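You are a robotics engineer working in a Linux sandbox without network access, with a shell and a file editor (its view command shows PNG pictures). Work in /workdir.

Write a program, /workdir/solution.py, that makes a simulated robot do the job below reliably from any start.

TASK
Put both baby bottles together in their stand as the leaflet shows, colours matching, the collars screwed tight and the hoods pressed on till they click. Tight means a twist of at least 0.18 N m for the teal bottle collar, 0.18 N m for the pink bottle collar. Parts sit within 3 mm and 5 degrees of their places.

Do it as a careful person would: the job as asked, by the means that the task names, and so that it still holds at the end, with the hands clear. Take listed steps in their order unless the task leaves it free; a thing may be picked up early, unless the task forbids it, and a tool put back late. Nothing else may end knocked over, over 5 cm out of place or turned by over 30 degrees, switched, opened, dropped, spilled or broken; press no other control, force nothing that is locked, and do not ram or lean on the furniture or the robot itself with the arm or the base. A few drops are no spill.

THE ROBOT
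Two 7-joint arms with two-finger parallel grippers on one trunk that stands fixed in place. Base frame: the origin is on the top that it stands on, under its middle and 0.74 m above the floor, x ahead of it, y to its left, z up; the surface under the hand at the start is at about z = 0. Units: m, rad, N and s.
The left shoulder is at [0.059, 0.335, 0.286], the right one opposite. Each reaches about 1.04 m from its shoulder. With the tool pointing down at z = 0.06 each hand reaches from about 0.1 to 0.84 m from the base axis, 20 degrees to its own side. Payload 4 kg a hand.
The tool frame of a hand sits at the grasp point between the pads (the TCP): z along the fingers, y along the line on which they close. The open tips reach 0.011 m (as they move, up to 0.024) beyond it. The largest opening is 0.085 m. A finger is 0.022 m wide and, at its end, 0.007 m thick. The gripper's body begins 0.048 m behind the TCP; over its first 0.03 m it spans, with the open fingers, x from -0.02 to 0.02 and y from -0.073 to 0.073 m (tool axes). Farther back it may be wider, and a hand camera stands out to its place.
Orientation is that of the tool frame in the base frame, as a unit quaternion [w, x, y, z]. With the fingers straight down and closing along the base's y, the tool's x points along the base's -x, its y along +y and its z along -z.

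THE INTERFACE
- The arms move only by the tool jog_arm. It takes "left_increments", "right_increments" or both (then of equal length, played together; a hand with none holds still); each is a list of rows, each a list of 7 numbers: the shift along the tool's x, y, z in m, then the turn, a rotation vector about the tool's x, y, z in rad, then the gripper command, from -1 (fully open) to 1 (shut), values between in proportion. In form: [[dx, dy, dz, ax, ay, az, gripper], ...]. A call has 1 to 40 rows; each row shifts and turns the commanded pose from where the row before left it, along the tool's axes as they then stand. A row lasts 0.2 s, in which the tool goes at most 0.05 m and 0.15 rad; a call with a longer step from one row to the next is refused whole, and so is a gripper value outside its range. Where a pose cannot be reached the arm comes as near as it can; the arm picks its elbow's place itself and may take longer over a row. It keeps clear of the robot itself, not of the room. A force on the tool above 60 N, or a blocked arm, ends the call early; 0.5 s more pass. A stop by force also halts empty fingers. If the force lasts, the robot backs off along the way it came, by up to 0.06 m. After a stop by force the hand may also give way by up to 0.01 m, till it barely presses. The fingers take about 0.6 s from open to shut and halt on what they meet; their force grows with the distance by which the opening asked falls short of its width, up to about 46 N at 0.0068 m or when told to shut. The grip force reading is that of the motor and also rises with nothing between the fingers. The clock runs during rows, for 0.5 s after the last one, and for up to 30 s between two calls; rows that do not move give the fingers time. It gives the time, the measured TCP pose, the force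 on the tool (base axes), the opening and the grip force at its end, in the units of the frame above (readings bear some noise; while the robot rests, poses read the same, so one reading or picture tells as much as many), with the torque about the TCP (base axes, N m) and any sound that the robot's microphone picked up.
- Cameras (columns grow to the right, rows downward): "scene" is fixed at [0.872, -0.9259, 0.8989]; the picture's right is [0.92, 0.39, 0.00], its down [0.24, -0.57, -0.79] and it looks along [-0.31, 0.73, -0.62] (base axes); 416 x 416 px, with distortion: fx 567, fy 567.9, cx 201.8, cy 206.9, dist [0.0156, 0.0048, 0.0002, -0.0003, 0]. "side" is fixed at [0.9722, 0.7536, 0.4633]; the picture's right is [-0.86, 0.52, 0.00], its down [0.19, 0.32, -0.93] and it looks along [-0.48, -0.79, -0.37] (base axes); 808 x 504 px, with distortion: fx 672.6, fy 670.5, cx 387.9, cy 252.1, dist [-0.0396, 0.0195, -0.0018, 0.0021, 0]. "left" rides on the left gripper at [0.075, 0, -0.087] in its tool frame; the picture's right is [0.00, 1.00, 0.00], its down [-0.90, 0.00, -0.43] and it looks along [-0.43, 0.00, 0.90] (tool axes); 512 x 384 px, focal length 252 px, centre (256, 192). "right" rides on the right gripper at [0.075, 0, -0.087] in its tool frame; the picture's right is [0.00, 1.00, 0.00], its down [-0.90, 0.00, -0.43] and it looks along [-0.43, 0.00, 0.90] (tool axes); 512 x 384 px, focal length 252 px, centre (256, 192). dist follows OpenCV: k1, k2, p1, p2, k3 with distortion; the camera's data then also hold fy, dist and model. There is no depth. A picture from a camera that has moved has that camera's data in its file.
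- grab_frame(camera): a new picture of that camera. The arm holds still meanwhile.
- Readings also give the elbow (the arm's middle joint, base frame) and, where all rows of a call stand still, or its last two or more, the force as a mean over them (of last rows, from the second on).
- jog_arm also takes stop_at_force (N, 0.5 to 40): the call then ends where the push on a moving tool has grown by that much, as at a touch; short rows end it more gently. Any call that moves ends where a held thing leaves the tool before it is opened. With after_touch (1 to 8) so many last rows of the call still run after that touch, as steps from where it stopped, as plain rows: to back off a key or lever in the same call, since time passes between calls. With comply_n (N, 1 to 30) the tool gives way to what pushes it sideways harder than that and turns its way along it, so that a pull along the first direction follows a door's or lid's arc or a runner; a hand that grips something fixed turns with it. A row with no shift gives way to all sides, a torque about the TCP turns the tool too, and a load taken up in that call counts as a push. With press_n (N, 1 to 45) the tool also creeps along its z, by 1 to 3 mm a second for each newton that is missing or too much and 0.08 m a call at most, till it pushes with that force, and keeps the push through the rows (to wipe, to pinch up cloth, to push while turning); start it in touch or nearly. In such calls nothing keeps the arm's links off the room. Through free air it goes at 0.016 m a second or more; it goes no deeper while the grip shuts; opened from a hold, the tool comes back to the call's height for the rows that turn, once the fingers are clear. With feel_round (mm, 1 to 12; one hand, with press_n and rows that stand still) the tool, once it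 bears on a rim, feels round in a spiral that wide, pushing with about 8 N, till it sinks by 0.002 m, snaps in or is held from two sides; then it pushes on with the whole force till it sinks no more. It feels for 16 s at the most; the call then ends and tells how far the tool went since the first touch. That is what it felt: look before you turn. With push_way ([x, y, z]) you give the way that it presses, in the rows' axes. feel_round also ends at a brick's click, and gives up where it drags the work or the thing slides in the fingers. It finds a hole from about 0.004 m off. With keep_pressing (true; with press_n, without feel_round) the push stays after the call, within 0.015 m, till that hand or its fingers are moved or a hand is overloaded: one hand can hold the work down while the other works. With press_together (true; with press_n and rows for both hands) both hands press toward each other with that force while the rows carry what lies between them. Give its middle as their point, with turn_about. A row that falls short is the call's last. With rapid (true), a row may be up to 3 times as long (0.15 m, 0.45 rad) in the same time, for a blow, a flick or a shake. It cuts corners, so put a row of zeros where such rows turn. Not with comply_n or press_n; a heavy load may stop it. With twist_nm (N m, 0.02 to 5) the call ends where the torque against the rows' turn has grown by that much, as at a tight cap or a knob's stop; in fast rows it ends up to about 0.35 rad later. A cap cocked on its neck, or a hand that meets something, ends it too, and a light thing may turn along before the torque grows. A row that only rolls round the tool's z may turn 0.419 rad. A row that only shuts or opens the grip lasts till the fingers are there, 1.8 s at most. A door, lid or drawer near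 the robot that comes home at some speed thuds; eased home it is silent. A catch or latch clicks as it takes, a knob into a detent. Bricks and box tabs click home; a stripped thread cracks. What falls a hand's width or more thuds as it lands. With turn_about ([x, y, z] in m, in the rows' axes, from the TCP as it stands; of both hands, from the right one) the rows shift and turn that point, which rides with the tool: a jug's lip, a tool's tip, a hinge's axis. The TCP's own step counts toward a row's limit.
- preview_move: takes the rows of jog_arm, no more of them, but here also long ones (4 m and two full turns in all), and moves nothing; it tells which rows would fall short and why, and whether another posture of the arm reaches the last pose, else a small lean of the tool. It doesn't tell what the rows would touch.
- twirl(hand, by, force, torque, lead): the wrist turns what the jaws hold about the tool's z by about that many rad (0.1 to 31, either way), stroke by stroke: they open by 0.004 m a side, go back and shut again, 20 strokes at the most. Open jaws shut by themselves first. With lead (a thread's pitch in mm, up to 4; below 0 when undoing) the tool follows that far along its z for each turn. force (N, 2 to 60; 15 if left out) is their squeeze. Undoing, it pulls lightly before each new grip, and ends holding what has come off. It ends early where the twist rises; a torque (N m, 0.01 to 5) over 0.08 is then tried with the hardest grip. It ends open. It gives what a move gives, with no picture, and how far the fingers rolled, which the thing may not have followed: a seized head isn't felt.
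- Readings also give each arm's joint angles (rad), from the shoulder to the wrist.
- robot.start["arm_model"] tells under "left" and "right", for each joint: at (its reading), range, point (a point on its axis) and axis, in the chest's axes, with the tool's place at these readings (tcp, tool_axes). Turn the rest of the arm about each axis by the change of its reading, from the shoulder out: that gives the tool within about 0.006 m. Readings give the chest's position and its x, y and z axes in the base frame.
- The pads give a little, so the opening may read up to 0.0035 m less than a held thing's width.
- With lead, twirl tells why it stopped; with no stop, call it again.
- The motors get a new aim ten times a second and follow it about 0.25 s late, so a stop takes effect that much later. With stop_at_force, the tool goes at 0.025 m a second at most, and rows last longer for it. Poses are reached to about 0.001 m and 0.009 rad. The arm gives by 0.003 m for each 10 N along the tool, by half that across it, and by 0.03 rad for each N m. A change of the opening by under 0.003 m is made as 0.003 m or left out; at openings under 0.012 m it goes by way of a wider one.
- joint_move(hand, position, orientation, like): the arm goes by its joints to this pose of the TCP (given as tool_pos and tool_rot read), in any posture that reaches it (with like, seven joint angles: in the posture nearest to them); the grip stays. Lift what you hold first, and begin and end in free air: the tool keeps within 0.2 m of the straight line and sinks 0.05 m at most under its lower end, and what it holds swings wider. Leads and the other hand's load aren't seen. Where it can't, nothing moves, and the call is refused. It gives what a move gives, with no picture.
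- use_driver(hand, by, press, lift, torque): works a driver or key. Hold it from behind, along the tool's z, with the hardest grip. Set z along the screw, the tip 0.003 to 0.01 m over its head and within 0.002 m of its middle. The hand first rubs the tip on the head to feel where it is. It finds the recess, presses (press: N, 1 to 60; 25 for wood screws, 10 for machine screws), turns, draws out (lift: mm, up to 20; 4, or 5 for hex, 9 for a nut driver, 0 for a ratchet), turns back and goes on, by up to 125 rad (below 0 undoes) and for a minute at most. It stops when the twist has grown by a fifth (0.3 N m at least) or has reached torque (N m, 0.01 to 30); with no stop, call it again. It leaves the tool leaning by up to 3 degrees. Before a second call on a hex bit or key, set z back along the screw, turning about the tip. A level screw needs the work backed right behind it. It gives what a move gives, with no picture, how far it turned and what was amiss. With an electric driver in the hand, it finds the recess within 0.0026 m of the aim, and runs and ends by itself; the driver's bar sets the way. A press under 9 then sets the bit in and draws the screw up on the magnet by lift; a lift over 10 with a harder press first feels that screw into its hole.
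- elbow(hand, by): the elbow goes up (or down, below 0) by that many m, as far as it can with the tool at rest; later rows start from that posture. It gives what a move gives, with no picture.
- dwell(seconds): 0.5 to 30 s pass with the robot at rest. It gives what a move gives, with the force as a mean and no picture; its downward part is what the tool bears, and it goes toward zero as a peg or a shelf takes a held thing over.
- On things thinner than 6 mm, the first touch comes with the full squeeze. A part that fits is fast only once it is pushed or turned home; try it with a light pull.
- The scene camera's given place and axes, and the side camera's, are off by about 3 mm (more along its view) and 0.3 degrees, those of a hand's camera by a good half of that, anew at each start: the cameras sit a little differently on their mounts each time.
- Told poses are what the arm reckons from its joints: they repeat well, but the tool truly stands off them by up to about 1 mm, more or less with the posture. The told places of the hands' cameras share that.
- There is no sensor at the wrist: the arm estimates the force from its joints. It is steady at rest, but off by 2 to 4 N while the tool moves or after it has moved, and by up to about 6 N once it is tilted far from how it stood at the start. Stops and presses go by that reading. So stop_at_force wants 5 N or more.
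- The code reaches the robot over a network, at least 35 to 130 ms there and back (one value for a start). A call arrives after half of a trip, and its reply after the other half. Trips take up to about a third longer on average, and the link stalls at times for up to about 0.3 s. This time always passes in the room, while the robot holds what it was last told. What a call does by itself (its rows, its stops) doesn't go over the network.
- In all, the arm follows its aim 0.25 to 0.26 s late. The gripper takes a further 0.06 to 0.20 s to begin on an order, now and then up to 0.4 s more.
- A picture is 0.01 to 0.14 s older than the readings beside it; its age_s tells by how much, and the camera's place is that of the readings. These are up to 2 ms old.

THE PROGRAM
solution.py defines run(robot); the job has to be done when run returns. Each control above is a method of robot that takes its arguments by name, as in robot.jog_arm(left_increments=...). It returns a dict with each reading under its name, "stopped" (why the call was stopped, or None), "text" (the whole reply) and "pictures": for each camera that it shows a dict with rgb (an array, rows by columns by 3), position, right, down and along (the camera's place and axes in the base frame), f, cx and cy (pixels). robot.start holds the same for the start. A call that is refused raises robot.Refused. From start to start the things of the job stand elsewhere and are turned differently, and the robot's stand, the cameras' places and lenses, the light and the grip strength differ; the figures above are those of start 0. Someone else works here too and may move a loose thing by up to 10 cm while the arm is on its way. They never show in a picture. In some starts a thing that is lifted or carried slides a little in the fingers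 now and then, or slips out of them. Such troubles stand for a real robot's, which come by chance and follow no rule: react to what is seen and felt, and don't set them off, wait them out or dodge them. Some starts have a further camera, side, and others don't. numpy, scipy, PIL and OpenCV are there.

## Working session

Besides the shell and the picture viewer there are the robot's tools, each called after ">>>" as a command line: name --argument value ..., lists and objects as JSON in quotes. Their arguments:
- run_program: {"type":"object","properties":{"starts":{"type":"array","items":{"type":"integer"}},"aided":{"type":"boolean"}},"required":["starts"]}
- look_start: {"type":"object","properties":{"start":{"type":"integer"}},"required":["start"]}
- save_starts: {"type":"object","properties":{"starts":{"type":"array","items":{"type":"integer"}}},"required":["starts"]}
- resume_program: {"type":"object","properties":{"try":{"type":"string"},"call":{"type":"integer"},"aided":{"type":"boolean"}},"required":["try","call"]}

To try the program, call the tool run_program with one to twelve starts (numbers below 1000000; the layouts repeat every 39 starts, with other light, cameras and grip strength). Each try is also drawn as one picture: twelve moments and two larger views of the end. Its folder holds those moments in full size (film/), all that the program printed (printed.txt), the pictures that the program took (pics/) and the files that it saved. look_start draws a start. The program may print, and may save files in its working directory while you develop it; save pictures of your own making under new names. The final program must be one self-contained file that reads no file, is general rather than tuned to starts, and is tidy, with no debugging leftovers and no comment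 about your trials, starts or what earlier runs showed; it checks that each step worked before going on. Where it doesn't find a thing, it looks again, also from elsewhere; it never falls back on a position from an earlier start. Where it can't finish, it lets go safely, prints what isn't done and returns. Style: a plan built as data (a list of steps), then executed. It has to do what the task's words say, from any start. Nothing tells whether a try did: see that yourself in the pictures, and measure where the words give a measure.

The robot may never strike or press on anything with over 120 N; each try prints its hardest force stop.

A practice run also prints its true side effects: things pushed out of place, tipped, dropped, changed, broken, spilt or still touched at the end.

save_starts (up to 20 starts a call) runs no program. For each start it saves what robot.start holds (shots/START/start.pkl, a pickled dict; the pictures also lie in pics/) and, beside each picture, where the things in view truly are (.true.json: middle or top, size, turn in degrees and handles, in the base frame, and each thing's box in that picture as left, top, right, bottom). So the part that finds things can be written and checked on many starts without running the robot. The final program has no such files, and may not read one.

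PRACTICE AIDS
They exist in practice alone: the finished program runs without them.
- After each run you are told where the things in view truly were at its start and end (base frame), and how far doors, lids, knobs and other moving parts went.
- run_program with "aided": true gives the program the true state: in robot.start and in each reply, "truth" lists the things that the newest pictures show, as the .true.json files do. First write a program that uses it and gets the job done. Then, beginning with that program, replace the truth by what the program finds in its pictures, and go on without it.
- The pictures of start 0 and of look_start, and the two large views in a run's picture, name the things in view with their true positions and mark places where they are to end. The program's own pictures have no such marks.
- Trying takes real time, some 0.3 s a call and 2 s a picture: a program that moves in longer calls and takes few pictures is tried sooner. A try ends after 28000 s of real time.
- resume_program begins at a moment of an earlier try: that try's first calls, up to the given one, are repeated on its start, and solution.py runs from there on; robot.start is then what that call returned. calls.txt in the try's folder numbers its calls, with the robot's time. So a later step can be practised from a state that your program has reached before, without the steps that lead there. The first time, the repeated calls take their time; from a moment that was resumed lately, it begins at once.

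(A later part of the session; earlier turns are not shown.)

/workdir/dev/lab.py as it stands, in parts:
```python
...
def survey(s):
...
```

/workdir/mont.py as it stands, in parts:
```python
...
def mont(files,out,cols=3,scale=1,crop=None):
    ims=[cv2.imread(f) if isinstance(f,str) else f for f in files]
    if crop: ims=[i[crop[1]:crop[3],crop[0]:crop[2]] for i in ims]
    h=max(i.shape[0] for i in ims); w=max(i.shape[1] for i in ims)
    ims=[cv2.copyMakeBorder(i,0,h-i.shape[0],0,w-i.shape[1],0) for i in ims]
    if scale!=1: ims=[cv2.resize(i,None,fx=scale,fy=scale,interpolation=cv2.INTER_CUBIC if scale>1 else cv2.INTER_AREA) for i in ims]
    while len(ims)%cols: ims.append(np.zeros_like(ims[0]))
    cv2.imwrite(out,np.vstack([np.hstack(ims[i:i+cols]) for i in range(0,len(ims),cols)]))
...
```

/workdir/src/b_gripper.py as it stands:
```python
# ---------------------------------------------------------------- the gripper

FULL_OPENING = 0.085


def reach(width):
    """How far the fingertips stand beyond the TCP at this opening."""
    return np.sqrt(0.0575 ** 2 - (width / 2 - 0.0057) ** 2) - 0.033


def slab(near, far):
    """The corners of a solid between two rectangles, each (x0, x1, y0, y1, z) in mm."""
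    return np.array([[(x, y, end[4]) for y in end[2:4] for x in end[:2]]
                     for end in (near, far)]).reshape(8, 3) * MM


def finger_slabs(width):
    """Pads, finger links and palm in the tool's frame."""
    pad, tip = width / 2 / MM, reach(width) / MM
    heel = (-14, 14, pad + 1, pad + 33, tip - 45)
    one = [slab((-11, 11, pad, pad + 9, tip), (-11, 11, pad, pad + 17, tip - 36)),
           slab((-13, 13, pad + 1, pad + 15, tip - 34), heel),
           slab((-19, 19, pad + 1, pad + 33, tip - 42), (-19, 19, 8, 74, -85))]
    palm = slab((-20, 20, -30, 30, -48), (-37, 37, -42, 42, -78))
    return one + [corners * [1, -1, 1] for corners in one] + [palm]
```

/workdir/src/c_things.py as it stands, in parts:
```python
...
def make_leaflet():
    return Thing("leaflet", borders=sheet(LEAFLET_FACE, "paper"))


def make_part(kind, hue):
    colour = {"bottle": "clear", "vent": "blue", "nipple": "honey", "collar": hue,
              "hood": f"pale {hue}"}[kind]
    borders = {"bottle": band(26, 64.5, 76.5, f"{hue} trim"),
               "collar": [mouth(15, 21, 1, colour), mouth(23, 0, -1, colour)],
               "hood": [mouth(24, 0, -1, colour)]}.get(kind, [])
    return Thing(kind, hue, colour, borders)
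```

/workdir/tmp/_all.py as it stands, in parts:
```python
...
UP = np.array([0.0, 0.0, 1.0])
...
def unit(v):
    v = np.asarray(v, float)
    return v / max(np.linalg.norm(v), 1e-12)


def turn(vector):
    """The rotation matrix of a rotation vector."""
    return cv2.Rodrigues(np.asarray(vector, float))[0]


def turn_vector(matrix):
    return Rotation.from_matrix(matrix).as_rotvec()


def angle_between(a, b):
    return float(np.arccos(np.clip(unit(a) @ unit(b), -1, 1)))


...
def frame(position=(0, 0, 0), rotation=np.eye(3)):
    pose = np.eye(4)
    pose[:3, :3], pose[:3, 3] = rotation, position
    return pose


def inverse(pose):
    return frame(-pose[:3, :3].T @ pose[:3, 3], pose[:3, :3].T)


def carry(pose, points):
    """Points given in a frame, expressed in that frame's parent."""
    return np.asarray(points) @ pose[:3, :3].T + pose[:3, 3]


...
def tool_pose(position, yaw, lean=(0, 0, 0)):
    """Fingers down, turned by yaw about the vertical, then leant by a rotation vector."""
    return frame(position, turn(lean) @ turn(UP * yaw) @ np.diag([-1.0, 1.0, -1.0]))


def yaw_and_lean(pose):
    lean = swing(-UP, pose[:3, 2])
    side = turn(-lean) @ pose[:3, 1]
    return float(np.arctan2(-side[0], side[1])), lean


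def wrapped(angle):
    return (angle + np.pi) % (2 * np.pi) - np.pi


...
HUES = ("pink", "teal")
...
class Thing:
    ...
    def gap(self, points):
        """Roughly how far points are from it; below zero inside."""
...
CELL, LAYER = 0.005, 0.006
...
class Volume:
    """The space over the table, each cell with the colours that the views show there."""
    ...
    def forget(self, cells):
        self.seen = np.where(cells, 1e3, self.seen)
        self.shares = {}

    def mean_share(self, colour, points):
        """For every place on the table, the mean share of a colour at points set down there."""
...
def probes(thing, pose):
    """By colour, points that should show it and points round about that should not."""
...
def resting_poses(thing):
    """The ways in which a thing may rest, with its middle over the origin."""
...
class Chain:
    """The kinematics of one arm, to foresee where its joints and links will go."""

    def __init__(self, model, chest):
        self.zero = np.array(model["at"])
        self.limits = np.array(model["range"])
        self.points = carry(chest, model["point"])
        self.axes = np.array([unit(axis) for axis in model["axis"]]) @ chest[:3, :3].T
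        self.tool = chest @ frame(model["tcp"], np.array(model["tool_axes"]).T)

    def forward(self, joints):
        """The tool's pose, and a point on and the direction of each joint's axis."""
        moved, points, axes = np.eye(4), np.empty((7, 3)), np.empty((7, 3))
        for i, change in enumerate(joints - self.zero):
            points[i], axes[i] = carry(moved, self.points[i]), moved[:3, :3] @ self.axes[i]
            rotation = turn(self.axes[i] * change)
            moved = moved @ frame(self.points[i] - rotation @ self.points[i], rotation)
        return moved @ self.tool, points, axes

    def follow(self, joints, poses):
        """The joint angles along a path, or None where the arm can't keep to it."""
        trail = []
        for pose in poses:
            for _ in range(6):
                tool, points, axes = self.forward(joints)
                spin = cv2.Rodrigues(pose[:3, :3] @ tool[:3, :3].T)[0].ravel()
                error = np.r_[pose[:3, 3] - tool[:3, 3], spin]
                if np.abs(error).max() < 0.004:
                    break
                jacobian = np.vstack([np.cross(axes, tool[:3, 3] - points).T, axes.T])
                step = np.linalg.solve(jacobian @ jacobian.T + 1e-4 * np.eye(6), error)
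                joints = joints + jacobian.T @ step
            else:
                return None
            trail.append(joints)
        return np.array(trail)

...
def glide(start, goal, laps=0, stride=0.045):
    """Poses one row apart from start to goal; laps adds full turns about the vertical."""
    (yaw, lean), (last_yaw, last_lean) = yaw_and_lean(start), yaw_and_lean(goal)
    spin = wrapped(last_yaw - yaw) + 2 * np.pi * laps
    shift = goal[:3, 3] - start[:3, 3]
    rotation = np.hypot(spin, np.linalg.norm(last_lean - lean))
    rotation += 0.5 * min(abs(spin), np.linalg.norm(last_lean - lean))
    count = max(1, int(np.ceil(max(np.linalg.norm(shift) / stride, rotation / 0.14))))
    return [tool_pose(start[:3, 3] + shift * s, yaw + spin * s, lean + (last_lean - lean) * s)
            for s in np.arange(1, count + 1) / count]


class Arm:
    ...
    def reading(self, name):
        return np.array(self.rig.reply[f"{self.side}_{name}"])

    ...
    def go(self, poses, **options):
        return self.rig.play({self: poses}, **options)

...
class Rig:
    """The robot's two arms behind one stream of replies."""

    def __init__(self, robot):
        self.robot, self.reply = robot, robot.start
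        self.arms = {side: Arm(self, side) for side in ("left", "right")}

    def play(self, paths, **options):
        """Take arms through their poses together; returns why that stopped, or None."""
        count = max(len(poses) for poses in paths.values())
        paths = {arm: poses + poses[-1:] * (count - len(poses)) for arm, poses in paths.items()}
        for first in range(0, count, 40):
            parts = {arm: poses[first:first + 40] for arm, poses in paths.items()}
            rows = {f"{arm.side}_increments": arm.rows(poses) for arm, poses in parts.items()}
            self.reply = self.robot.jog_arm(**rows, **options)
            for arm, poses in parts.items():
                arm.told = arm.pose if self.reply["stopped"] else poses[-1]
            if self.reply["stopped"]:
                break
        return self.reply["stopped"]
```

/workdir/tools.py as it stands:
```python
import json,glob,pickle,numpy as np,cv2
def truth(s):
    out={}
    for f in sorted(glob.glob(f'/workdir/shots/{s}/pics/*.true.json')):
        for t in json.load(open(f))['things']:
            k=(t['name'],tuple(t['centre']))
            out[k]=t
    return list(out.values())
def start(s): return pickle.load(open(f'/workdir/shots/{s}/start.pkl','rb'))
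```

View /workdir/tmp/b.png

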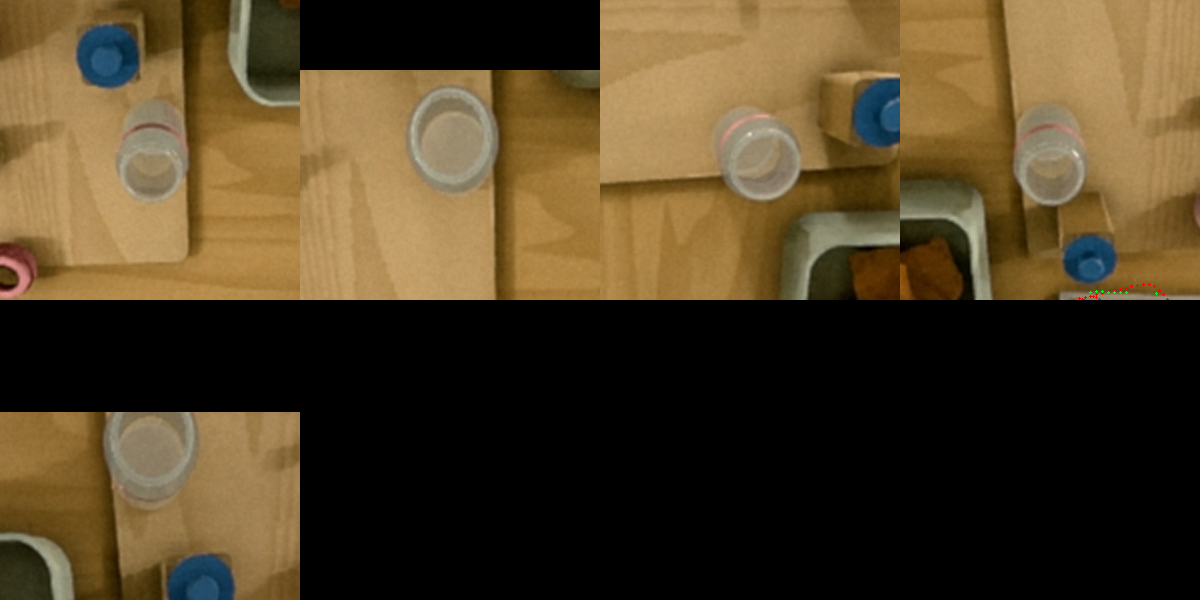

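View /workdir/tmp/a.png

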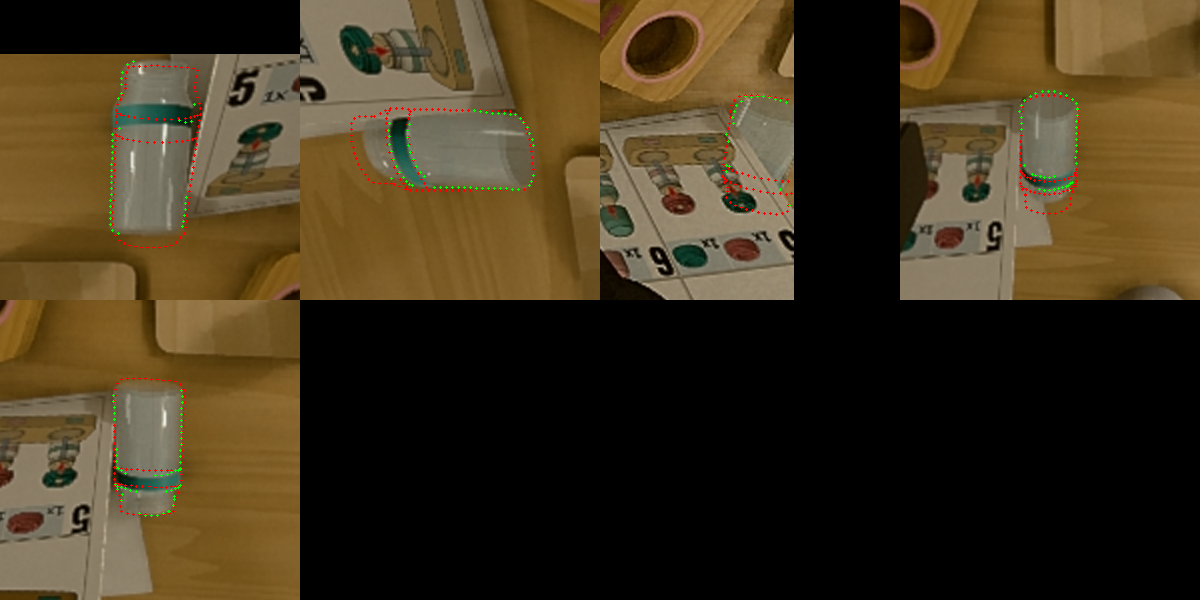

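```bash
cd /workdir && cat > tmp/v14.py <<'E'
from dev.lab import *
F=pk('data/found.pkl')
for s in (13,20,0,1,2,5,29,9,10,4):
    V,T=survey(s); vol=Volume(V)
    lf=make_leaflet(); lf.pose=F[s]['poses']['leaflet']; vol.forget(lf.gap(vol.cells)<0.008)
    for hue in HUES:
        t=make_part('bottle',hue); x=[x for x in T if hue+' baby' in x['name']][0]
        i,j=np.round((np.array(x['centre'][:2])-vol.low)/CELL).astype(int)
        best=None; far=None
        for pose in resting_poses(t):
            sc=[(vol.mean_share(c,a),vol.mean_share(c,b)) for c,a,b in probes(t,pose)]
            m=[np.maximum(a-.7*b,0) for a,b in sc]; tot=m[0]*(m[1]+.15)
            w=tot[i-1:i+2,j-1:j+2]; a,b=np.unravel_index(w.argmax(),w.shape); a+=i-1;b+=j-1
            if best is None or tot[a,b]>best[0]: best=(tot[a,b],m[0][a,b],m[1][a,b],np.degrees(angle_between(pose[:3,2],UP)))
            tot[max(i-12,0):i+13,max(j-12,0):j+13]=0; a,b=np.unravel_index(tot.argmax(),tot.shape)
            if far is None or tot[a,b]>far[0]: far=(tot[a,b],m[0][a,b],m[1][a,b],np.degrees(angle_between(pose[:3,2],UP)),*vol.cells[0,a,b,:2])
        print(s,hue,x['tilt'],np.array(best),np.array(far))
E
python3 -m tmp.v14
```

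```text
13 pink 0 [0.13  0.717 0.031 0.   ] [ 0.106  0.507  0.059 55.     0.365  0.505]
13 teal 0 [0.147 0.514 0.136 0.   ] [ 0.131  0.478  0.124 90.     0.38   0.515]
20 pink 0 [0.135 0.672 0.051 0.   ] [ 0.106  0.476  0.073 55.     0.335  0.605]
20 teal 0 [0.187 0.584 0.171 0.   ] [ 0.138  0.435  0.168 90.     0.385  0.615]
0 pink 0 [0.206 0.625 0.179 0.   ] [ 0.105  0.404  0.111 55.     0.29   0.145]
0 teal 0 [0.216 0.615 0.202 0.   ] [ 0.13   0.357  0.213 90.     0.395  0.42 ]
1 pink 0 [0.142 0.693 0.054 0.   ] [ 0.111  0.355  0.163 55.     0.295  0.235]
1 teal 0 [0.173 0.659 0.112 0.   ] [ 0.143  0.589  0.093 55.     0.39   0.605]
2 pink 0 [0.142 0.585 0.093 0.   ] [ 0.113  0.738  0.003  0.     0.495 -0.23 ]
2 teal 0 [0.177 0.738 0.09  0.   ] [ 0.148  0.431  0.194 90.     0.395  0.38 ]
5 pink 0 [0.157 0.617 0.104 0.   ] [ 0.103  0.371  0.129 55.     0.295  0.125]
5 teal 0 [0.195 0.616 0.167 0.   ] [ 0.128  0.556  0.081 55.     0.385  0.605]
29 pink 0 [0.177 0.516 0.192 0.   ] [ 0.107  0.534  0.05  55.     0.385  0.56 ]
29 teal 90 [ 0.146  0.383  0.232 90.   ] [ 0.142  0.46   0.158 90.     0.385  0.57 ]
9 pink 90 [ 0.232  0.517  0.299 90.   ] [ 0.118  0.428  0.126 55.     0.34   0.6  ]
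9 teal 0 [0.203 0.574 0.204 0.   ] [ 0.141  0.571  0.097 55.     0.385  0.605]
10 pink 90 [ 0.232  0.493  0.321 90.   ] [ 0.105  0.68   0.004  0.     0.445 -0.26 ]
10 teal 0 [0.205 0.676 0.154 0.   ] [ 0.128  0.343  0.222 90.     0.395  0.33 ]
4 pink 62 [ 0.24   0.422  0.417 55.   ] [ 0.103  0.525  0.046 55.     0.365  0.505]
4 teal 0 [0.212 0.549 0.235 0.   ] [ 0.126  0.482  0.111 55.     0.38   0.505]
```

```bash
cd /workdir && cat > tmp/v15.py <<'E'
from dev.lab import *
E=[]
for s in range(39):
    d=pk(f'data/survey_{s}.pkl'); st=start=pk(f'shots/{s}/start.pkl')
    chest=frame(st['chest position'],np.array(st['chest axes']).T)
    C={k:Chain(d['model'][k],chest) for k in('left','right')}
    if s==0: print(C['left'].limits.T, C['left'].forward(np.array(st['left_joint angles']))[1]); print([k for k in st])
    if s in(3,8): continue
    for side,q0,P,q1,pose in d['log']:
        t0=time.time(); tr=C[side].follow(q0,P); dt=(time.time()-t0)/len(P)
        if tr is not None: E.append(np.r_[tr[-1]-q1,dt*1000])
        if s==0 and side=='left': print(q1,tr[-1])
E=np.array(E); print(np.abs(E).mean(0),np.abs(E).max(0))
for s in range(39):
    st=pk(f'shots/{s}/start.pkl')
    if s in (1,2,3,8,11,31): print(s,np.array(st['left_joint angles']),np.array(st['right_joint angles']),st['left_tool_pos'],st['right_tool_pos'],st['chest position'])
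E
python3 -m tmp.v15; cat runs/007_start0/calls.txt | tail -5 | cut -c1-400; cat lib0.py | head -60
```

```text
[[-3.054 -2.199 -3.054  0.035 -3.054 -2.042 -3.054]
 [ 3.054  2.199  3.054  2.531  3.054  2.042  3.054]] [[0.06  0.33  0.158]
 [0.059 0.335 0.286]
 [0.102 0.348 0.491]
 [0.144 0.35  0.698]
 [0.318 0.255 0.633]
 [0.408 0.21  0.6  ]
 [0.408 0.209 0.432]]
['stopped', 'text', 'time_s', 'left_tool_pos', 'left_tool_rot', 'left_force', 'left_wrist_torque', 'left_grip_width', 'left_grasp_force', 'left_joint angles', 'left_elbow', 'right_tool_pos', 'right_tool_rot', 'right_force', 'right_wrist_torque', 'right_grip_width', 'right_grasp_force', 'right_joint angles', 'right_elbow', 'chest position', 'chest axes', 'pictures', 'arm_model']
[-0.168  0.187 -0.599  1.613  0.108  1.372  2.697] [-0.171  0.179 -0.601  1.619  0.103  1.371  2.701]
[-0.183  0.206 -0.588  1.592  0.117  1.377  2.723] [-0.184  0.206 -0.588  1.591  0.116  1.38   2.725]
[-0.03   0.651 -0.518  0.937  0.304  1.62   2.759] [-0.029  0.648 -0.519  0.941  0.304  1.617  2.758]
[ 0.096  0.476 -0.209  1.173  0.094  1.501  1.3  ] [ 0.101  0.476 -0.203  1.171  0.093  1.503  1.303]
[ 0.283  0.443  0.103  1.213 -0.045  1.491 -0.141] [ 0.29   0.439  0.113  1.219 -0.048  1.486 -0.142]
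[ 0.382  0.03   0.038  1.758 -0.002  1.358 -0.297] [ 0.394  0.028  0.052  1.761 -0.     1.352 -0.3  ]
[0.006 0.003 0.009 0.003 0.004 0.003 0.004 0.41 ] [0.102 0.042 0.207 0.026 0.105 0.023 0.086 1.85 ]
1 [ 0.103  0.321 -0.518  1.424  0.159  1.438  2.522] [-0.15   0.36  -0.761  1.681  0.262  1.208  2.468] [0.4391, 0.1363, 0.336] [0.4269, -0.1699, 0.2613] [0.0001, -0.0001, 0.2856]
2 [ 0.122  0.333 -0.522  1.396  0.164  1.456  2.503] [-0.695  0.539 -1.363  1.449  0.527  1.569  2.505] [0.4416, 0.1282, 0.3397] [0.4649, -0.2815, 0.3434] [0.0001, -0.0001, 0.2859]
3 [ 0.291  0.382  0.682  1.333 -0.237  1.508 -2.773] [ 0.459  0.452 -0.225  1.401  0.101  1.297  2.452] [0.5105, 0.3971, 0.3441] [0.4557, -0.0552, 0.2715] [0.0001, -0.0001, 0.2859]
8 [ 0.367  0.485 -0.367  1.449  0.178  1.237  2.391] [ 0.716  0.476  1.215  1.587 -0.452  1.396 -2.599] [0.4568, 0.0573, 0.2485] [0.4841, -0.3618, 0.2903] [0.0001, 0.0001, 0.2859]
11 [-0.585  0.37  -1.279  1.567  0.356  1.47   2.428] [-0.058  0.354 -0.696  1.58   0.234  1.292  2.47 ] [0.4099, 0.2097, 0.3417] [0.4345, -0.1511, 0.2874] [0.0001, 0.0001, 0.2858]
31 [-0.543  0.428 -1.002  1.546  0.365  1.367  2.648] [ 0.002  0.347 -0.672  1.428  0.216  1.44   2.468] [0.4701, 0.2737, 0.3004] [0.4397, -0.137, 0.3341] [0.0, 0.0, 0.2858]
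254 269.1 s jog_arm
255 269.2 s grab_frame
256 270.5 s jog_arm
257 270.5 s grab_frame
258 270.6 s grab_frame
import numpy as np, cv2, json, pickle, time
from scipy.spatial.transform import Rotation as Rot
def quat2R(q): return Rot.from_quat([q[1],q[2],q[3],q[0]]).as_matrix()
def R2quat(R):
    x,y,z,w=Rot.from_matrix(R).as_quat(); return [float(w),float(x),float(y),float(z)]
def rv(v): return Rot.from_rotvec(np.asarray(v,float)).as_matrix()
DOWN=np.diag([-1.,1,-1])
def down(yaw=0,pitch=0): return rv([0,0,yaw])@DOWN@rv([0,pitch,0])
class Bot:
    def __init__(s,robot):
        s.r=robot; s.last=robot.start; s.grip={'left':-1,'right':-1}; s.n=0
    def pose(s,h): return np.array(s.last[h+'_tool_pos']),quat2R(s.last[h+'_tool_rot'])
    def rows(s,h,p,R,g=None,step=0.045,astep=0.14,frm=None):
        p0,R0=frm or s.pose(h)
        p=np.asarray(p,float); w=Rot.from_matrix(R0.T@R).as_rotvec()
        n=max(1,int(np.ceil(max(np.linalg.norm(p-p0)/step,np.linalg.norm(w)/astep))))
        g=s.grip[h] if g is None else g
        out=[]
        for i in range(n):
            Ri=R0@rv(w*i/n)
            out.append([*(Ri.T@(p-p0)/n),*(w/n),g])
        return [[float(v) for v in r] for r in out]
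    def jog(s,h,rows,**k):
        for i in range(0,len(rows),40):
            s.last=s.r.jog_arm(**{h+'_increments':rows[i:i+40]},**k)
            s.grip[h]=rows[i:i+40][-1][6]
            if s.last['stopped']: print('STOP',s.last['stopped']); break
        return s.last
    def move(s,h,p,R,g=None,step=0.045,astep=0.14,**k):
        s.jog(h,s.rows(h,p,R,g,step,astep),**k)
        q,Q=s.pose(h)
        e=np.linalg.norm(q-p); a=Rot.from_matrix(Q.T@R).magnitude()
        if e>0.002 or a>0.02: print('  move err',h,np.round(q-p,4),round(a,3))
        return s.last
    def set_grip(s,h,g): return s.jog(h,[[0,0,0,0,0,0,g]])
    def pic(s,c,name=None):
        r=s.r.grab_frame(camera=c); p=r['pictures'][c]
        if name: pickle.dump({'pic':p,'truth':r.get('truth'),'read':{k:v for k,v in s.last.items() if k!='pictures'}},open(name+'.pkl','wb'))
        return p
    def show(s,h,tag=''):
        l=s.last
        print(tag,'t',l['time_s'],'p',l[h+'_tool_pos'],'F',l[h+'_force'],'T',l[h+'_wrist_torque'],'w',l[h+'_grip_width'],'gf',l[h+'_grasp_force'],l['stopped'],l.get('sound'))
CAMP=np.array([0.075,0,-0.087]); CAMA=np.array([-0.43,0,0.90])/np.hypot(.43,.9)
def view_pose(target,dist,R):
    return np.asarray(target)-R@(CAMP+CAMA*dist)
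```

```bash
cd /workdir && cat > tmp/v16.py <<'E'
from tools import *
for s in range(39):
    d=pickle.load(open(f'data/survey_{s}.pkl','rb')); T={}
    for v in d['views']:
        for t in v['truth']: T[(t['name'],round(t['centre'][1],2))]=t
    o=[]
    for t in T.values():
        c=np.array(t['centre'])
        if any(k in t['name'] for k in('board','leaflet','laundry','shirt')): continue
        r=min(np.hypot(c[0]-.059,c[1]-y) for y in(.335,-.335))
        if r>0.64 or r<0.27 or t['tilt']>30: o.append(f"{t['name']}{c[:2].round(2)} r{r:.2f} t{t['tilt']}")
    if o: print(s,'; '.join(o))
print(set(t['name'] for s in range(39) for t in truth(s)))
E
python3 -m tmp.v16
```

```text
4 pink baby bottle[0.34 0.07] r0.39 t62
8 bottle nipple[0.65 0.09] r0.64 t0
9 pink baby bottle[0.35 0.07] r0.40 t90
10 pink baby bottle[0.53 0.34] r0.48 t90
11 bottle nipple[ 0.21 -0.19] r0.21 t26; bottle nipple[0.66 0.12] r0.64 t0; pink bottle hood[0.82 0.19] r0.77 t11
14 pink baby bottle[0.55 0.4 ] r0.49 t90
16 teal baby bottle[ 0.31 -0.34] r0.25 t90; pink baby bottle[0.66 0.05] r0.66 t0
17 pink baby bottle[0.41 0.11] r0.41 t90
19 pink baby bottle[0.33 0.21] r0.30 t90
21 teal baby bottle[ 0.31 -0.21] r0.28 t90
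22 pink baby bottle[0.35 0.09] r0.38 t90
23 pink baby bottle[0.42 0.05] r0.45 t90
28 teal baby bottle[ 0.3  -0.16] r0.29 t51
29 teal baby bottle[ 0.32 -0.22] r0.29 t90
31 teal bottle collar[ 0.27 -0.2 ] r0.25 t0; pink bottle collar[0.71 0.07] r0.70 t16; pink bottle hood[0.81 0.17] r0.76 t0
32 bottle vent[ 0.15 -0.11] r0.24 t0; pink baby bottle[0.44 0.14] r0.43 t90; teal bottle collar[ 0.27 -0.28] r0.22 t18; teal bottle hood[ 0.17 -0.21] r0.17 t18; pink bottle hood[0.76 0.23] r0.70 t13
34 pink baby bottle[0.34 0.19] r0.32 t90
{'bottle vent', 'pink baby bottle', 'pink bottle hood', 'right bottle parts board', 'orange t-shirt', 'teal baby bottle', 'bottle stand', 'teal bottle collar', 'baby bottle leaflet', 'teal bottle hood', 'small laundry bin', 'left bottle parts board', 'pink bottle collar', 'bottle nipple'}
```

```bash
cd /workdir && python3 -c "
from mont import *
mont([f'shots/{s}/pics/000_scene.png' for s in (11,31,32)],'tmp/a.png',cols=3)
from tools import *
for s in (11,31,32): print([(t['name'],t['centre'],t['yaw']) for t in truth(s) if 'leaf' in t['name'] or 'stand' in t['name'] or 'bin' in t['name']])
"
```

```text
[('bottle stand', [0.519, -0.004, 0.015], -153.0), ('baby bottle leaflet', [0.318, 0.295, 0.133], 45.0)]
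[('bottle stand', [0.49, 0.059, 0.015], -103.0), ('baby bottle leaflet', [0.313, 0.301, 0.133], 47.0)]
[('bottle stand', [0.443, -0.006, 0.015], -159.0), ('baby bottle leaflet', [0.258, 0.29, 0.133], 48.0), ('small laundry bin', [0.658, 0.523, 0.038], 45.0)]
```

View /workdir/tmp/a.png

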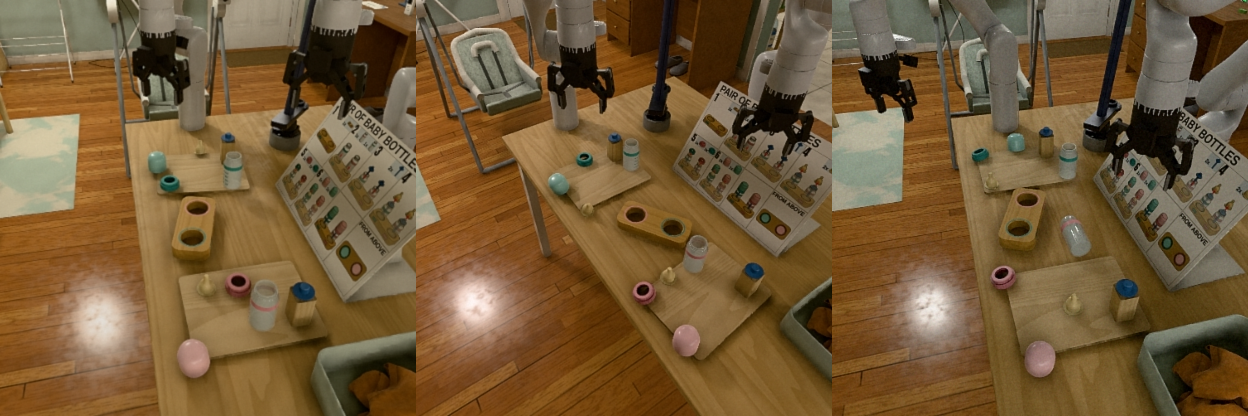

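```bash
cd /workdir && cat >> src/b_gripper.py <<'E'


def wrist_slabs():
    """The gripper's base, the camera and the wrist in the tool's frame."""
    return [slab((-55, 38, -42, 42, -83), (-45, 38, -42, 42, -145)),
            slab((68, 97, -45, 45, -84), (35, 97, -50, 50, -130)),
            slab((-45, 80, -50, 50, -142), (-45, 80, -50, 50, -165)),
            slab((-42, 42, -42, 42, -190), (-45, 45, -45, 45, -310))]


def lattice(corners, spacing):
    """Points that fill a slab."""
    cube = corners.reshape(2, 2, 2, 3)
    for axis in range(3):
        length = np.linalg.norm(np.diff(cube, axis=axis), axis=-1).max()
        weights = np.linspace([1, 0], [0, 1], 2 + int(length / spacing))
        cube = np.moveaxis(np.tensordot(weights, cube, (1, axis)), 0, axis)
    return cube.reshape(-1, 3)


def hand_balls(width):
    """Balls (x, y, z, radius) that cover the hand, more amply the farther from its tips."""
    points = np.vstack([lattice(corners, 0.012) for corners in finger_slabs(width)]
                       + [lattice(corners, 0.03) for corners in wrist_slabs()])
    return np.c_[points, np.minimum(0.002 + 0.08 * (reach(width) - points[:, 2]), 0.012)]
E
cat > src/f_arm.py <<'E'
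# ---------------------------------------------------------------- the arms

class Setback(Exception):
    """Something went wrong that a fresh look and another try may mend."""


class Chain:
    """The kinematics of one arm, to foresee where its joints and links will go."""

    def __init__(self, model, chest):
        self.zero = np.array(model["at"])
        self.limits = np.array(model["range"])
        self.points = carry(chest, model["point"])
        self.axes = np.array([unit(axis) for axis in model["axis"]]) @ chest[:3, :3].T
        self.tool = chest @ frame(model["tcp"], np.array(model["tool_axes"]).T)

    def forward(self, joints):
        """The tool's pose, and a point on and the direction of each joint's axis."""
        moved, points, axes = np.eye(4), np.empty((7, 3)), np.empty((7, 3))
        for i, change in enumerate(joints - self.zero):
            points[i], axes[i] = carry(moved, self.points[i]), moved[:3, :3] @ self.axes[i]
            rotation = turn(self.axes[i] * change)
            moved = moved @ frame(self.points[i] - rotation @ self.points[i], rotation)
        return moved @ self.tool, points, axes

    def follow(self, joints, poses):
        """The joint angles along a path, or None where the arm can't keep to it."""
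        least_slack, trail = np.minimum(0.15, self.slack(joints) - 0.03), [joints]
        for pose in poses:
            for _ in range(6):
                tool, points, axes = self.forward(joints)
                spin = cv2.Rodrigues(pose[:3, :3] @ tool[:3, :3].T)[0].ravel()
                error = np.r_[pose[:3, 3] - tool[:3, 3], spin]
                if np.abs(error).max() < 0.002:
                    break
                jacobian = np.vstack([np.cross(axes, tool[:3, 3] - points).T, axes.T])
                step = np.linalg.solve(jacobian @ jacobian.T + 1e-4 * np.eye(6), error)
                joints = joints + jacobian.T @ step
            else:
                return None
            if (self.slack(joints) < least_slack).any() or np.abs(joints - trail[-1]).max() > 0.6:
                return None
            trail.append(joints)
        return trail[1:]

    def slack(self, joints):
        """How far each joint is from the nearer end of its range."""
        return np.minimum(joints - self.limits[:, 0], self.limits[:, 1] - joints)

    def link_balls(self, joints):
        """Balls that cover the arm from its shoulder to its wrist."""
        shoulder, elbow, wrist = self.forward(joints)[1][[1, 3, 5]]
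        points = np.vstack([np.linspace(shoulder, elbow, 8), np.linspace(elbow, wrist, 7)])
        return np.c_[points, np.full(len(points), 0.06)]


def glide(start, goal, laps=0, stride=0.045):
    """Poses one row apart from start to goal; laps adds full turns about the vertical."""
    (yaw, lean), (last_yaw, last_lean) = yaw_and_lean(start), yaw_and_lean(goal)
    spin = wrapped(last_yaw - yaw) + 2 * np.pi * laps
    shift, sway = goal[:3, 3] - start[:3, 3], np.linalg.norm(last_lean - lean)
    rotation = np.hypot(spin, sway) + 0.5 * min(abs(spin), sway)
    count = max(1, int(np.ceil(max(np.linalg.norm(shift) / stride, rotation / 0.14))))
    return [tool_pose(start[:3, 3] + shift * s, yaw + spin * s, lean + (last_lean - lean) * s)
            for s in np.arange(1, count + 1) / count]


def rolled(start, angle, pace):
    """Poses one row apart that turn a tool about its own z."""
    count = max(1, int(np.ceil(abs(angle) / pace)))
    return [start @ frame(rotation=turn(UP * angle * (i + 1) / count)) for i in range(count)]


class Arm:
    """One arm: its latest readings, and the part that it holds with its pose in the tool."""

    def __init__(self, rig, side):
        self.rig, self.side, self.outward = rig, side, 1 if side == "left" else -1
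        start = rig.robot.start
        chest = frame(start["chest position"], np.array(start["chest axes"]).T)
        self.chain = Chain(start["arm_model"][side], chest)
        self.shoulder = self.chain.points[1]
        self.asked, self.load, self.seat = FULL_OPENING, None, None

    def reading(self, name):
        return np.array(self.rig.reply[f"{self.side}_{name}"])

    @property
    def pose(self):
        w, x, y, z = self.reading("tool_rot")
        return frame(self.reading("tool_pos"), Rotation.from_quat([x, y, z, w]).as_matrix())

    @property
    def yaw(self):
        return yaw_and_lean(self.pose)[0]

    @property
    def width(self):
        return float(self.reading("grip_width"))

    @property
    def joints(self):
        return self.reading("joint angles")

    def rows(self, poses):
        grip = float(np.clip(1 - 2 * self.asked / FULL_OPENING, -1, 1))
        steps = [inverse(before) @ after for before, after in zip([self.pose] + poses, poses)]
        return [[*map(float, step[:3, 3]), *map(float, turn_vector(step[:3, :3])), grip]
                for step in steps]

    def play(self, poses, **options):
        return self.rig.play({self: poses}, **options)

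    def move(self, poses):
        self.rig.move({self: poses})

    def open_to(self, width):
        self.asked = min(width, FULL_OPENING)
        self.play([self.pose])

    def feel_towards(self, goal, stride=0.004):
        """Go straight on till something is touched; returns how far short of the goal that was."""
        for force in (6, 7):
            stopped = self.play(glide(self.pose, goal, stride=stride), stop_at_force=force)
            short = float(np.linalg.norm(goal[:3, 3] - self.pose[:3, 3]))
            if not stopped or short < 0.015:
                break
        return short


class Rig:
    """The robot's two arms behind one stream of replies."""

    def __init__(self, robot):
        self.robot, self.reply = robot, robot.start
        self.arms = [Arm(self, side) for side in ("left", "right")]

    def other(self, arm):
        return self.arms[1 - self.arms.index(arm)]

    def play(self, paths, **options):
        """Take arms through their poses together; returns why that stopped, or None."""
        count = max(len(poses) for poses in paths.values())
        paths = {arm: poses + poses[-1:] * (count - len(poses)) for arm, poses in paths.items()}
        for first in range(0, count, 40):
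            parts = {arm: poses[first:first + 40] for arm, poses in paths.items()}
            rows = {f"{arm.side}_increments": arm.rows(poses) for arm, poses in parts.items()}
            self.reply = self.robot.jog_arm(**rows, **options)
            for arm in paths:
                self.follow_load(arm)
            if self.reply["stopped"]:
                return self.reply["stopped"]
            for arm, poses in parts.items():
                miss = inverse(arm.pose) @ poses[-1]
                astray = np.linalg.norm(miss[:3, 3]) > 0.012 and "press_n" not in options
                if astray or np.linalg.norm(turn_vector(miss[:3, :3])) > 0.1:
                    return f"the {arm.side} arm fell short"
        return None

    def move(self, paths):
        """Take arms through free air, and let them settle."""
        stopped = self.play({arm: poses + poses[-1:] for arm, poses in paths.items()})
        if stopped:
            raise Setback(stopped)

    @staticmethod
    def follow_load(arm):
        part = arm.load
        if part:
            part.pose = arm.pose @ arm.seat
            if arm.width < GRIPS[part.kind].least_width:
                arm.load = None
                raise Setback(f"the {part.name} slipped out of the fingers")
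E
grep -n "grip_width\|'w'\| w 0" -r runs/007_start0/printed.txt | cut -c1-220 | head -50
```

```text
2:grip z 0.1155 Fz 1.8 Tz 0.21 w 0.0545 B -171.0 C 0.094 rel 108.0 S 135.0  
3: turn25 z 0.1141 Fz 24.6 Tz 0.46 w 0.0548 B 146.0 C 0.094 rel 107.0 S 135.0  
4: turn25 z 0.112 Fz 24.0 Tz 0.37 w 0.0548 B 103.0 C 0.094 rel 107.0 S 135.0  
5: turn25 z 0.105 Fz 19.3 Tz 0.35 w 0.0536 B 70.0 C 0.094 rel 107.0 S 135.0  
6: turn25 z 0.1036 Fz 25.2 Tz 0.35 w 0.0528 B 29.0 C 0.094 rel 106.0 S 135.0  
7: rest z 0.1033 Fz 24.7 Tz 0.14 w 0.0528 B 28.0 C 0.094 rel 107.0 S 135.0  
8: up z 0.1032 Fz 8.7 Tz 0.21 w 0.0528 B 28.0 C 0.094 rel 107.0 S 135.0  
9:open z 0.1032 Fz 2.0 Tz 0.15 w 0.0728 B 28.0 C 0.094 rel 107.0 S 135.0  
10:open2 z 0.1033 Fz 1.9 Tz 0.15 w 0.0728 B 28.0 C 0.094 rel 107.0 S 135.0  
12:grip z 0.1159 Fz 0.8 Tz 0.08 w 0.054 B 28.0 C 0.094 rel 107.0 S 135.0  
13: turn32 z 0.1129 Fz 32.2 Tz 0.42 w 0.0532 B -11.0 C 0.094 rel 106.0 S 135.0  
14: turn32 z 0.1128 Fz 34.6 Tz 0.34 w 0.0532 B -57.0 C 0.094 rel 106.0 S 135.0  
15: turn32 z 0.1125 Fz 31.7 Tz 0.51 w 0.0536 B -102.0 C 0.094 rel 105.0 S 135.0  
16: turn32 z 0.1124 Fz 31.4 Tz 0.75 w 0.0536 B -147.0 C 0.094 rel 105.0 S 135.0  
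17: rest z 0.1124 Fz 30.8 Tz 0.34 w 0.0536 B -148.0 C 0.094 rel 105.0 S 135.0  
18: up z 0.1124 Fz 12.3 Tz 0.09 w 0.0536 B -148.0 C 0.094 rel 105.0 S 135.0  
19:open z 0.1124 Fz -0.1 Tz 0.02 w 0.0724 B -148.0 C 0.094 rel 105.0 S 135.0  
20:open2 z 0.1126 Fz 0.1 Tz 0.01 w 0.0724 B -148.0 C 0.094 rel 105.0 S 135.0  
22:grip z 0.1147 Fz 1.4 Tz 0.1 w 0.0536 B -148.0 C 0.094 rel 105.0 S 135.0  
23: turn40 z 0.1075 Fz 36.2 Tz 0.55 w 0.0532 B 171.0 C 0.094 rel 104.0 S 135.0  
24: turn40 z 0.1005 Fz 35.4 Tz 0.54 w 0.0532 B 126.0 C 0.094 rel 104.0 S 135.0  
25: turn40 z 0.1004 Fz 39.9 Tz 0.55 w 0.0532 B 80.0 C 0.094 rel 104.0 S 135.0  
26: turn40 z 0.1004 Fz 39.5 Tz 0.5 w 0.0532 B 35.0 C 0.094 rel 103.0 S 135.0  
27: rest z 0.1004 Fz 39.8 Tz 0.07 w 0.0532 B 34.0 C 0.094 rel 103.0 S 135.0  
28: up z 0.1005 Fz 14.9 Tz 0.11 w 0.0532 B 34.0 C 0.094 rel 103.0 S 135.0  
29:open z 0.1007 Fz -0.7 Tz 0.13 w 0.0728 B 34.0 C 0.094 rel 103.0 S 135.0  
30:open2 z 0.1007 Fz -0.6 Tz 0.12 w 0.0728 B 34.0 C 0.094 rel 103.0 S 135.0  
32:hood t 247.6 p [0.5771, 0.215, 0.0458] F [0.2, -1.2, 3.7] T [0.07, 0.29, 0.09] w 0.0512 gf 39.9 None None
33:over z 0.1711 Fz 0.8 Tz 0.12 w 0.0564 B 34.0 C 0.094 rel 103.0 S 135.0  ([0.123, 0.189], 13)
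36:touch z 0.1602 Fz 1.9 Tz 0.06 w 0.0564 B 34.0 C 0.094 rel 103.0 S 135.0 stopped in row 6 (left hand): the force on the tool changed by as much as was asked; the commanded pose now lies on the row's line, as far along 
37:press8 z 0.16 Fz 7.1 Tz -0.06 w 0.0564 B 33.0 C 0.094 rel 104.0 S 135.0  ([0.113, 0.177], 12)
38:press14 z 0.1588 Fz 14.4 Tz 0.07 w 0.0564 B 33.0 C 0.093 rel 104.0 S 135.0  ([0.113, 0.174], 10)
39:press20 z 0.1511 Fz 17.9 Tz -0.06 w 0.0545 B 35.0 C 0.093 rel 104.0 S 135.0  ([0.115, 0.166], 0)
40:press26 z 0.1493 Fz 24.9 Tz -0.05 w 0.0545 B 36.0 C 0.092 rel 104.0 S 135.0  ([0.113, 0.166], 3)
41:press32 z 0.1475 Fz 31.3 Tz 0.15 w 0.0548 B 36.0 C 0.092 rel 104.0 S 135.0  ([0.111, 0.167], 5)
42:press40 z 0.129 Fz 25.0 Tz -0.09 w 0.0532 B 38.0 C 0.093 rel 104.0 S 135.0  ([0.107, 0.167], 8)
43:open z 0.1287 Fz -0.3 Tz 0.04 w 0.0853 B 37.0 C 0.094 rel 104.0 S 135.0  ([0.109, 0.159], 0)
44:end z 0.2188 Fz 0.4 Tz 0.13 w 0.0853 B 37.0 C 0.094 rel 104.0 S 135.0  ([0.109, 0.159], 0)
```

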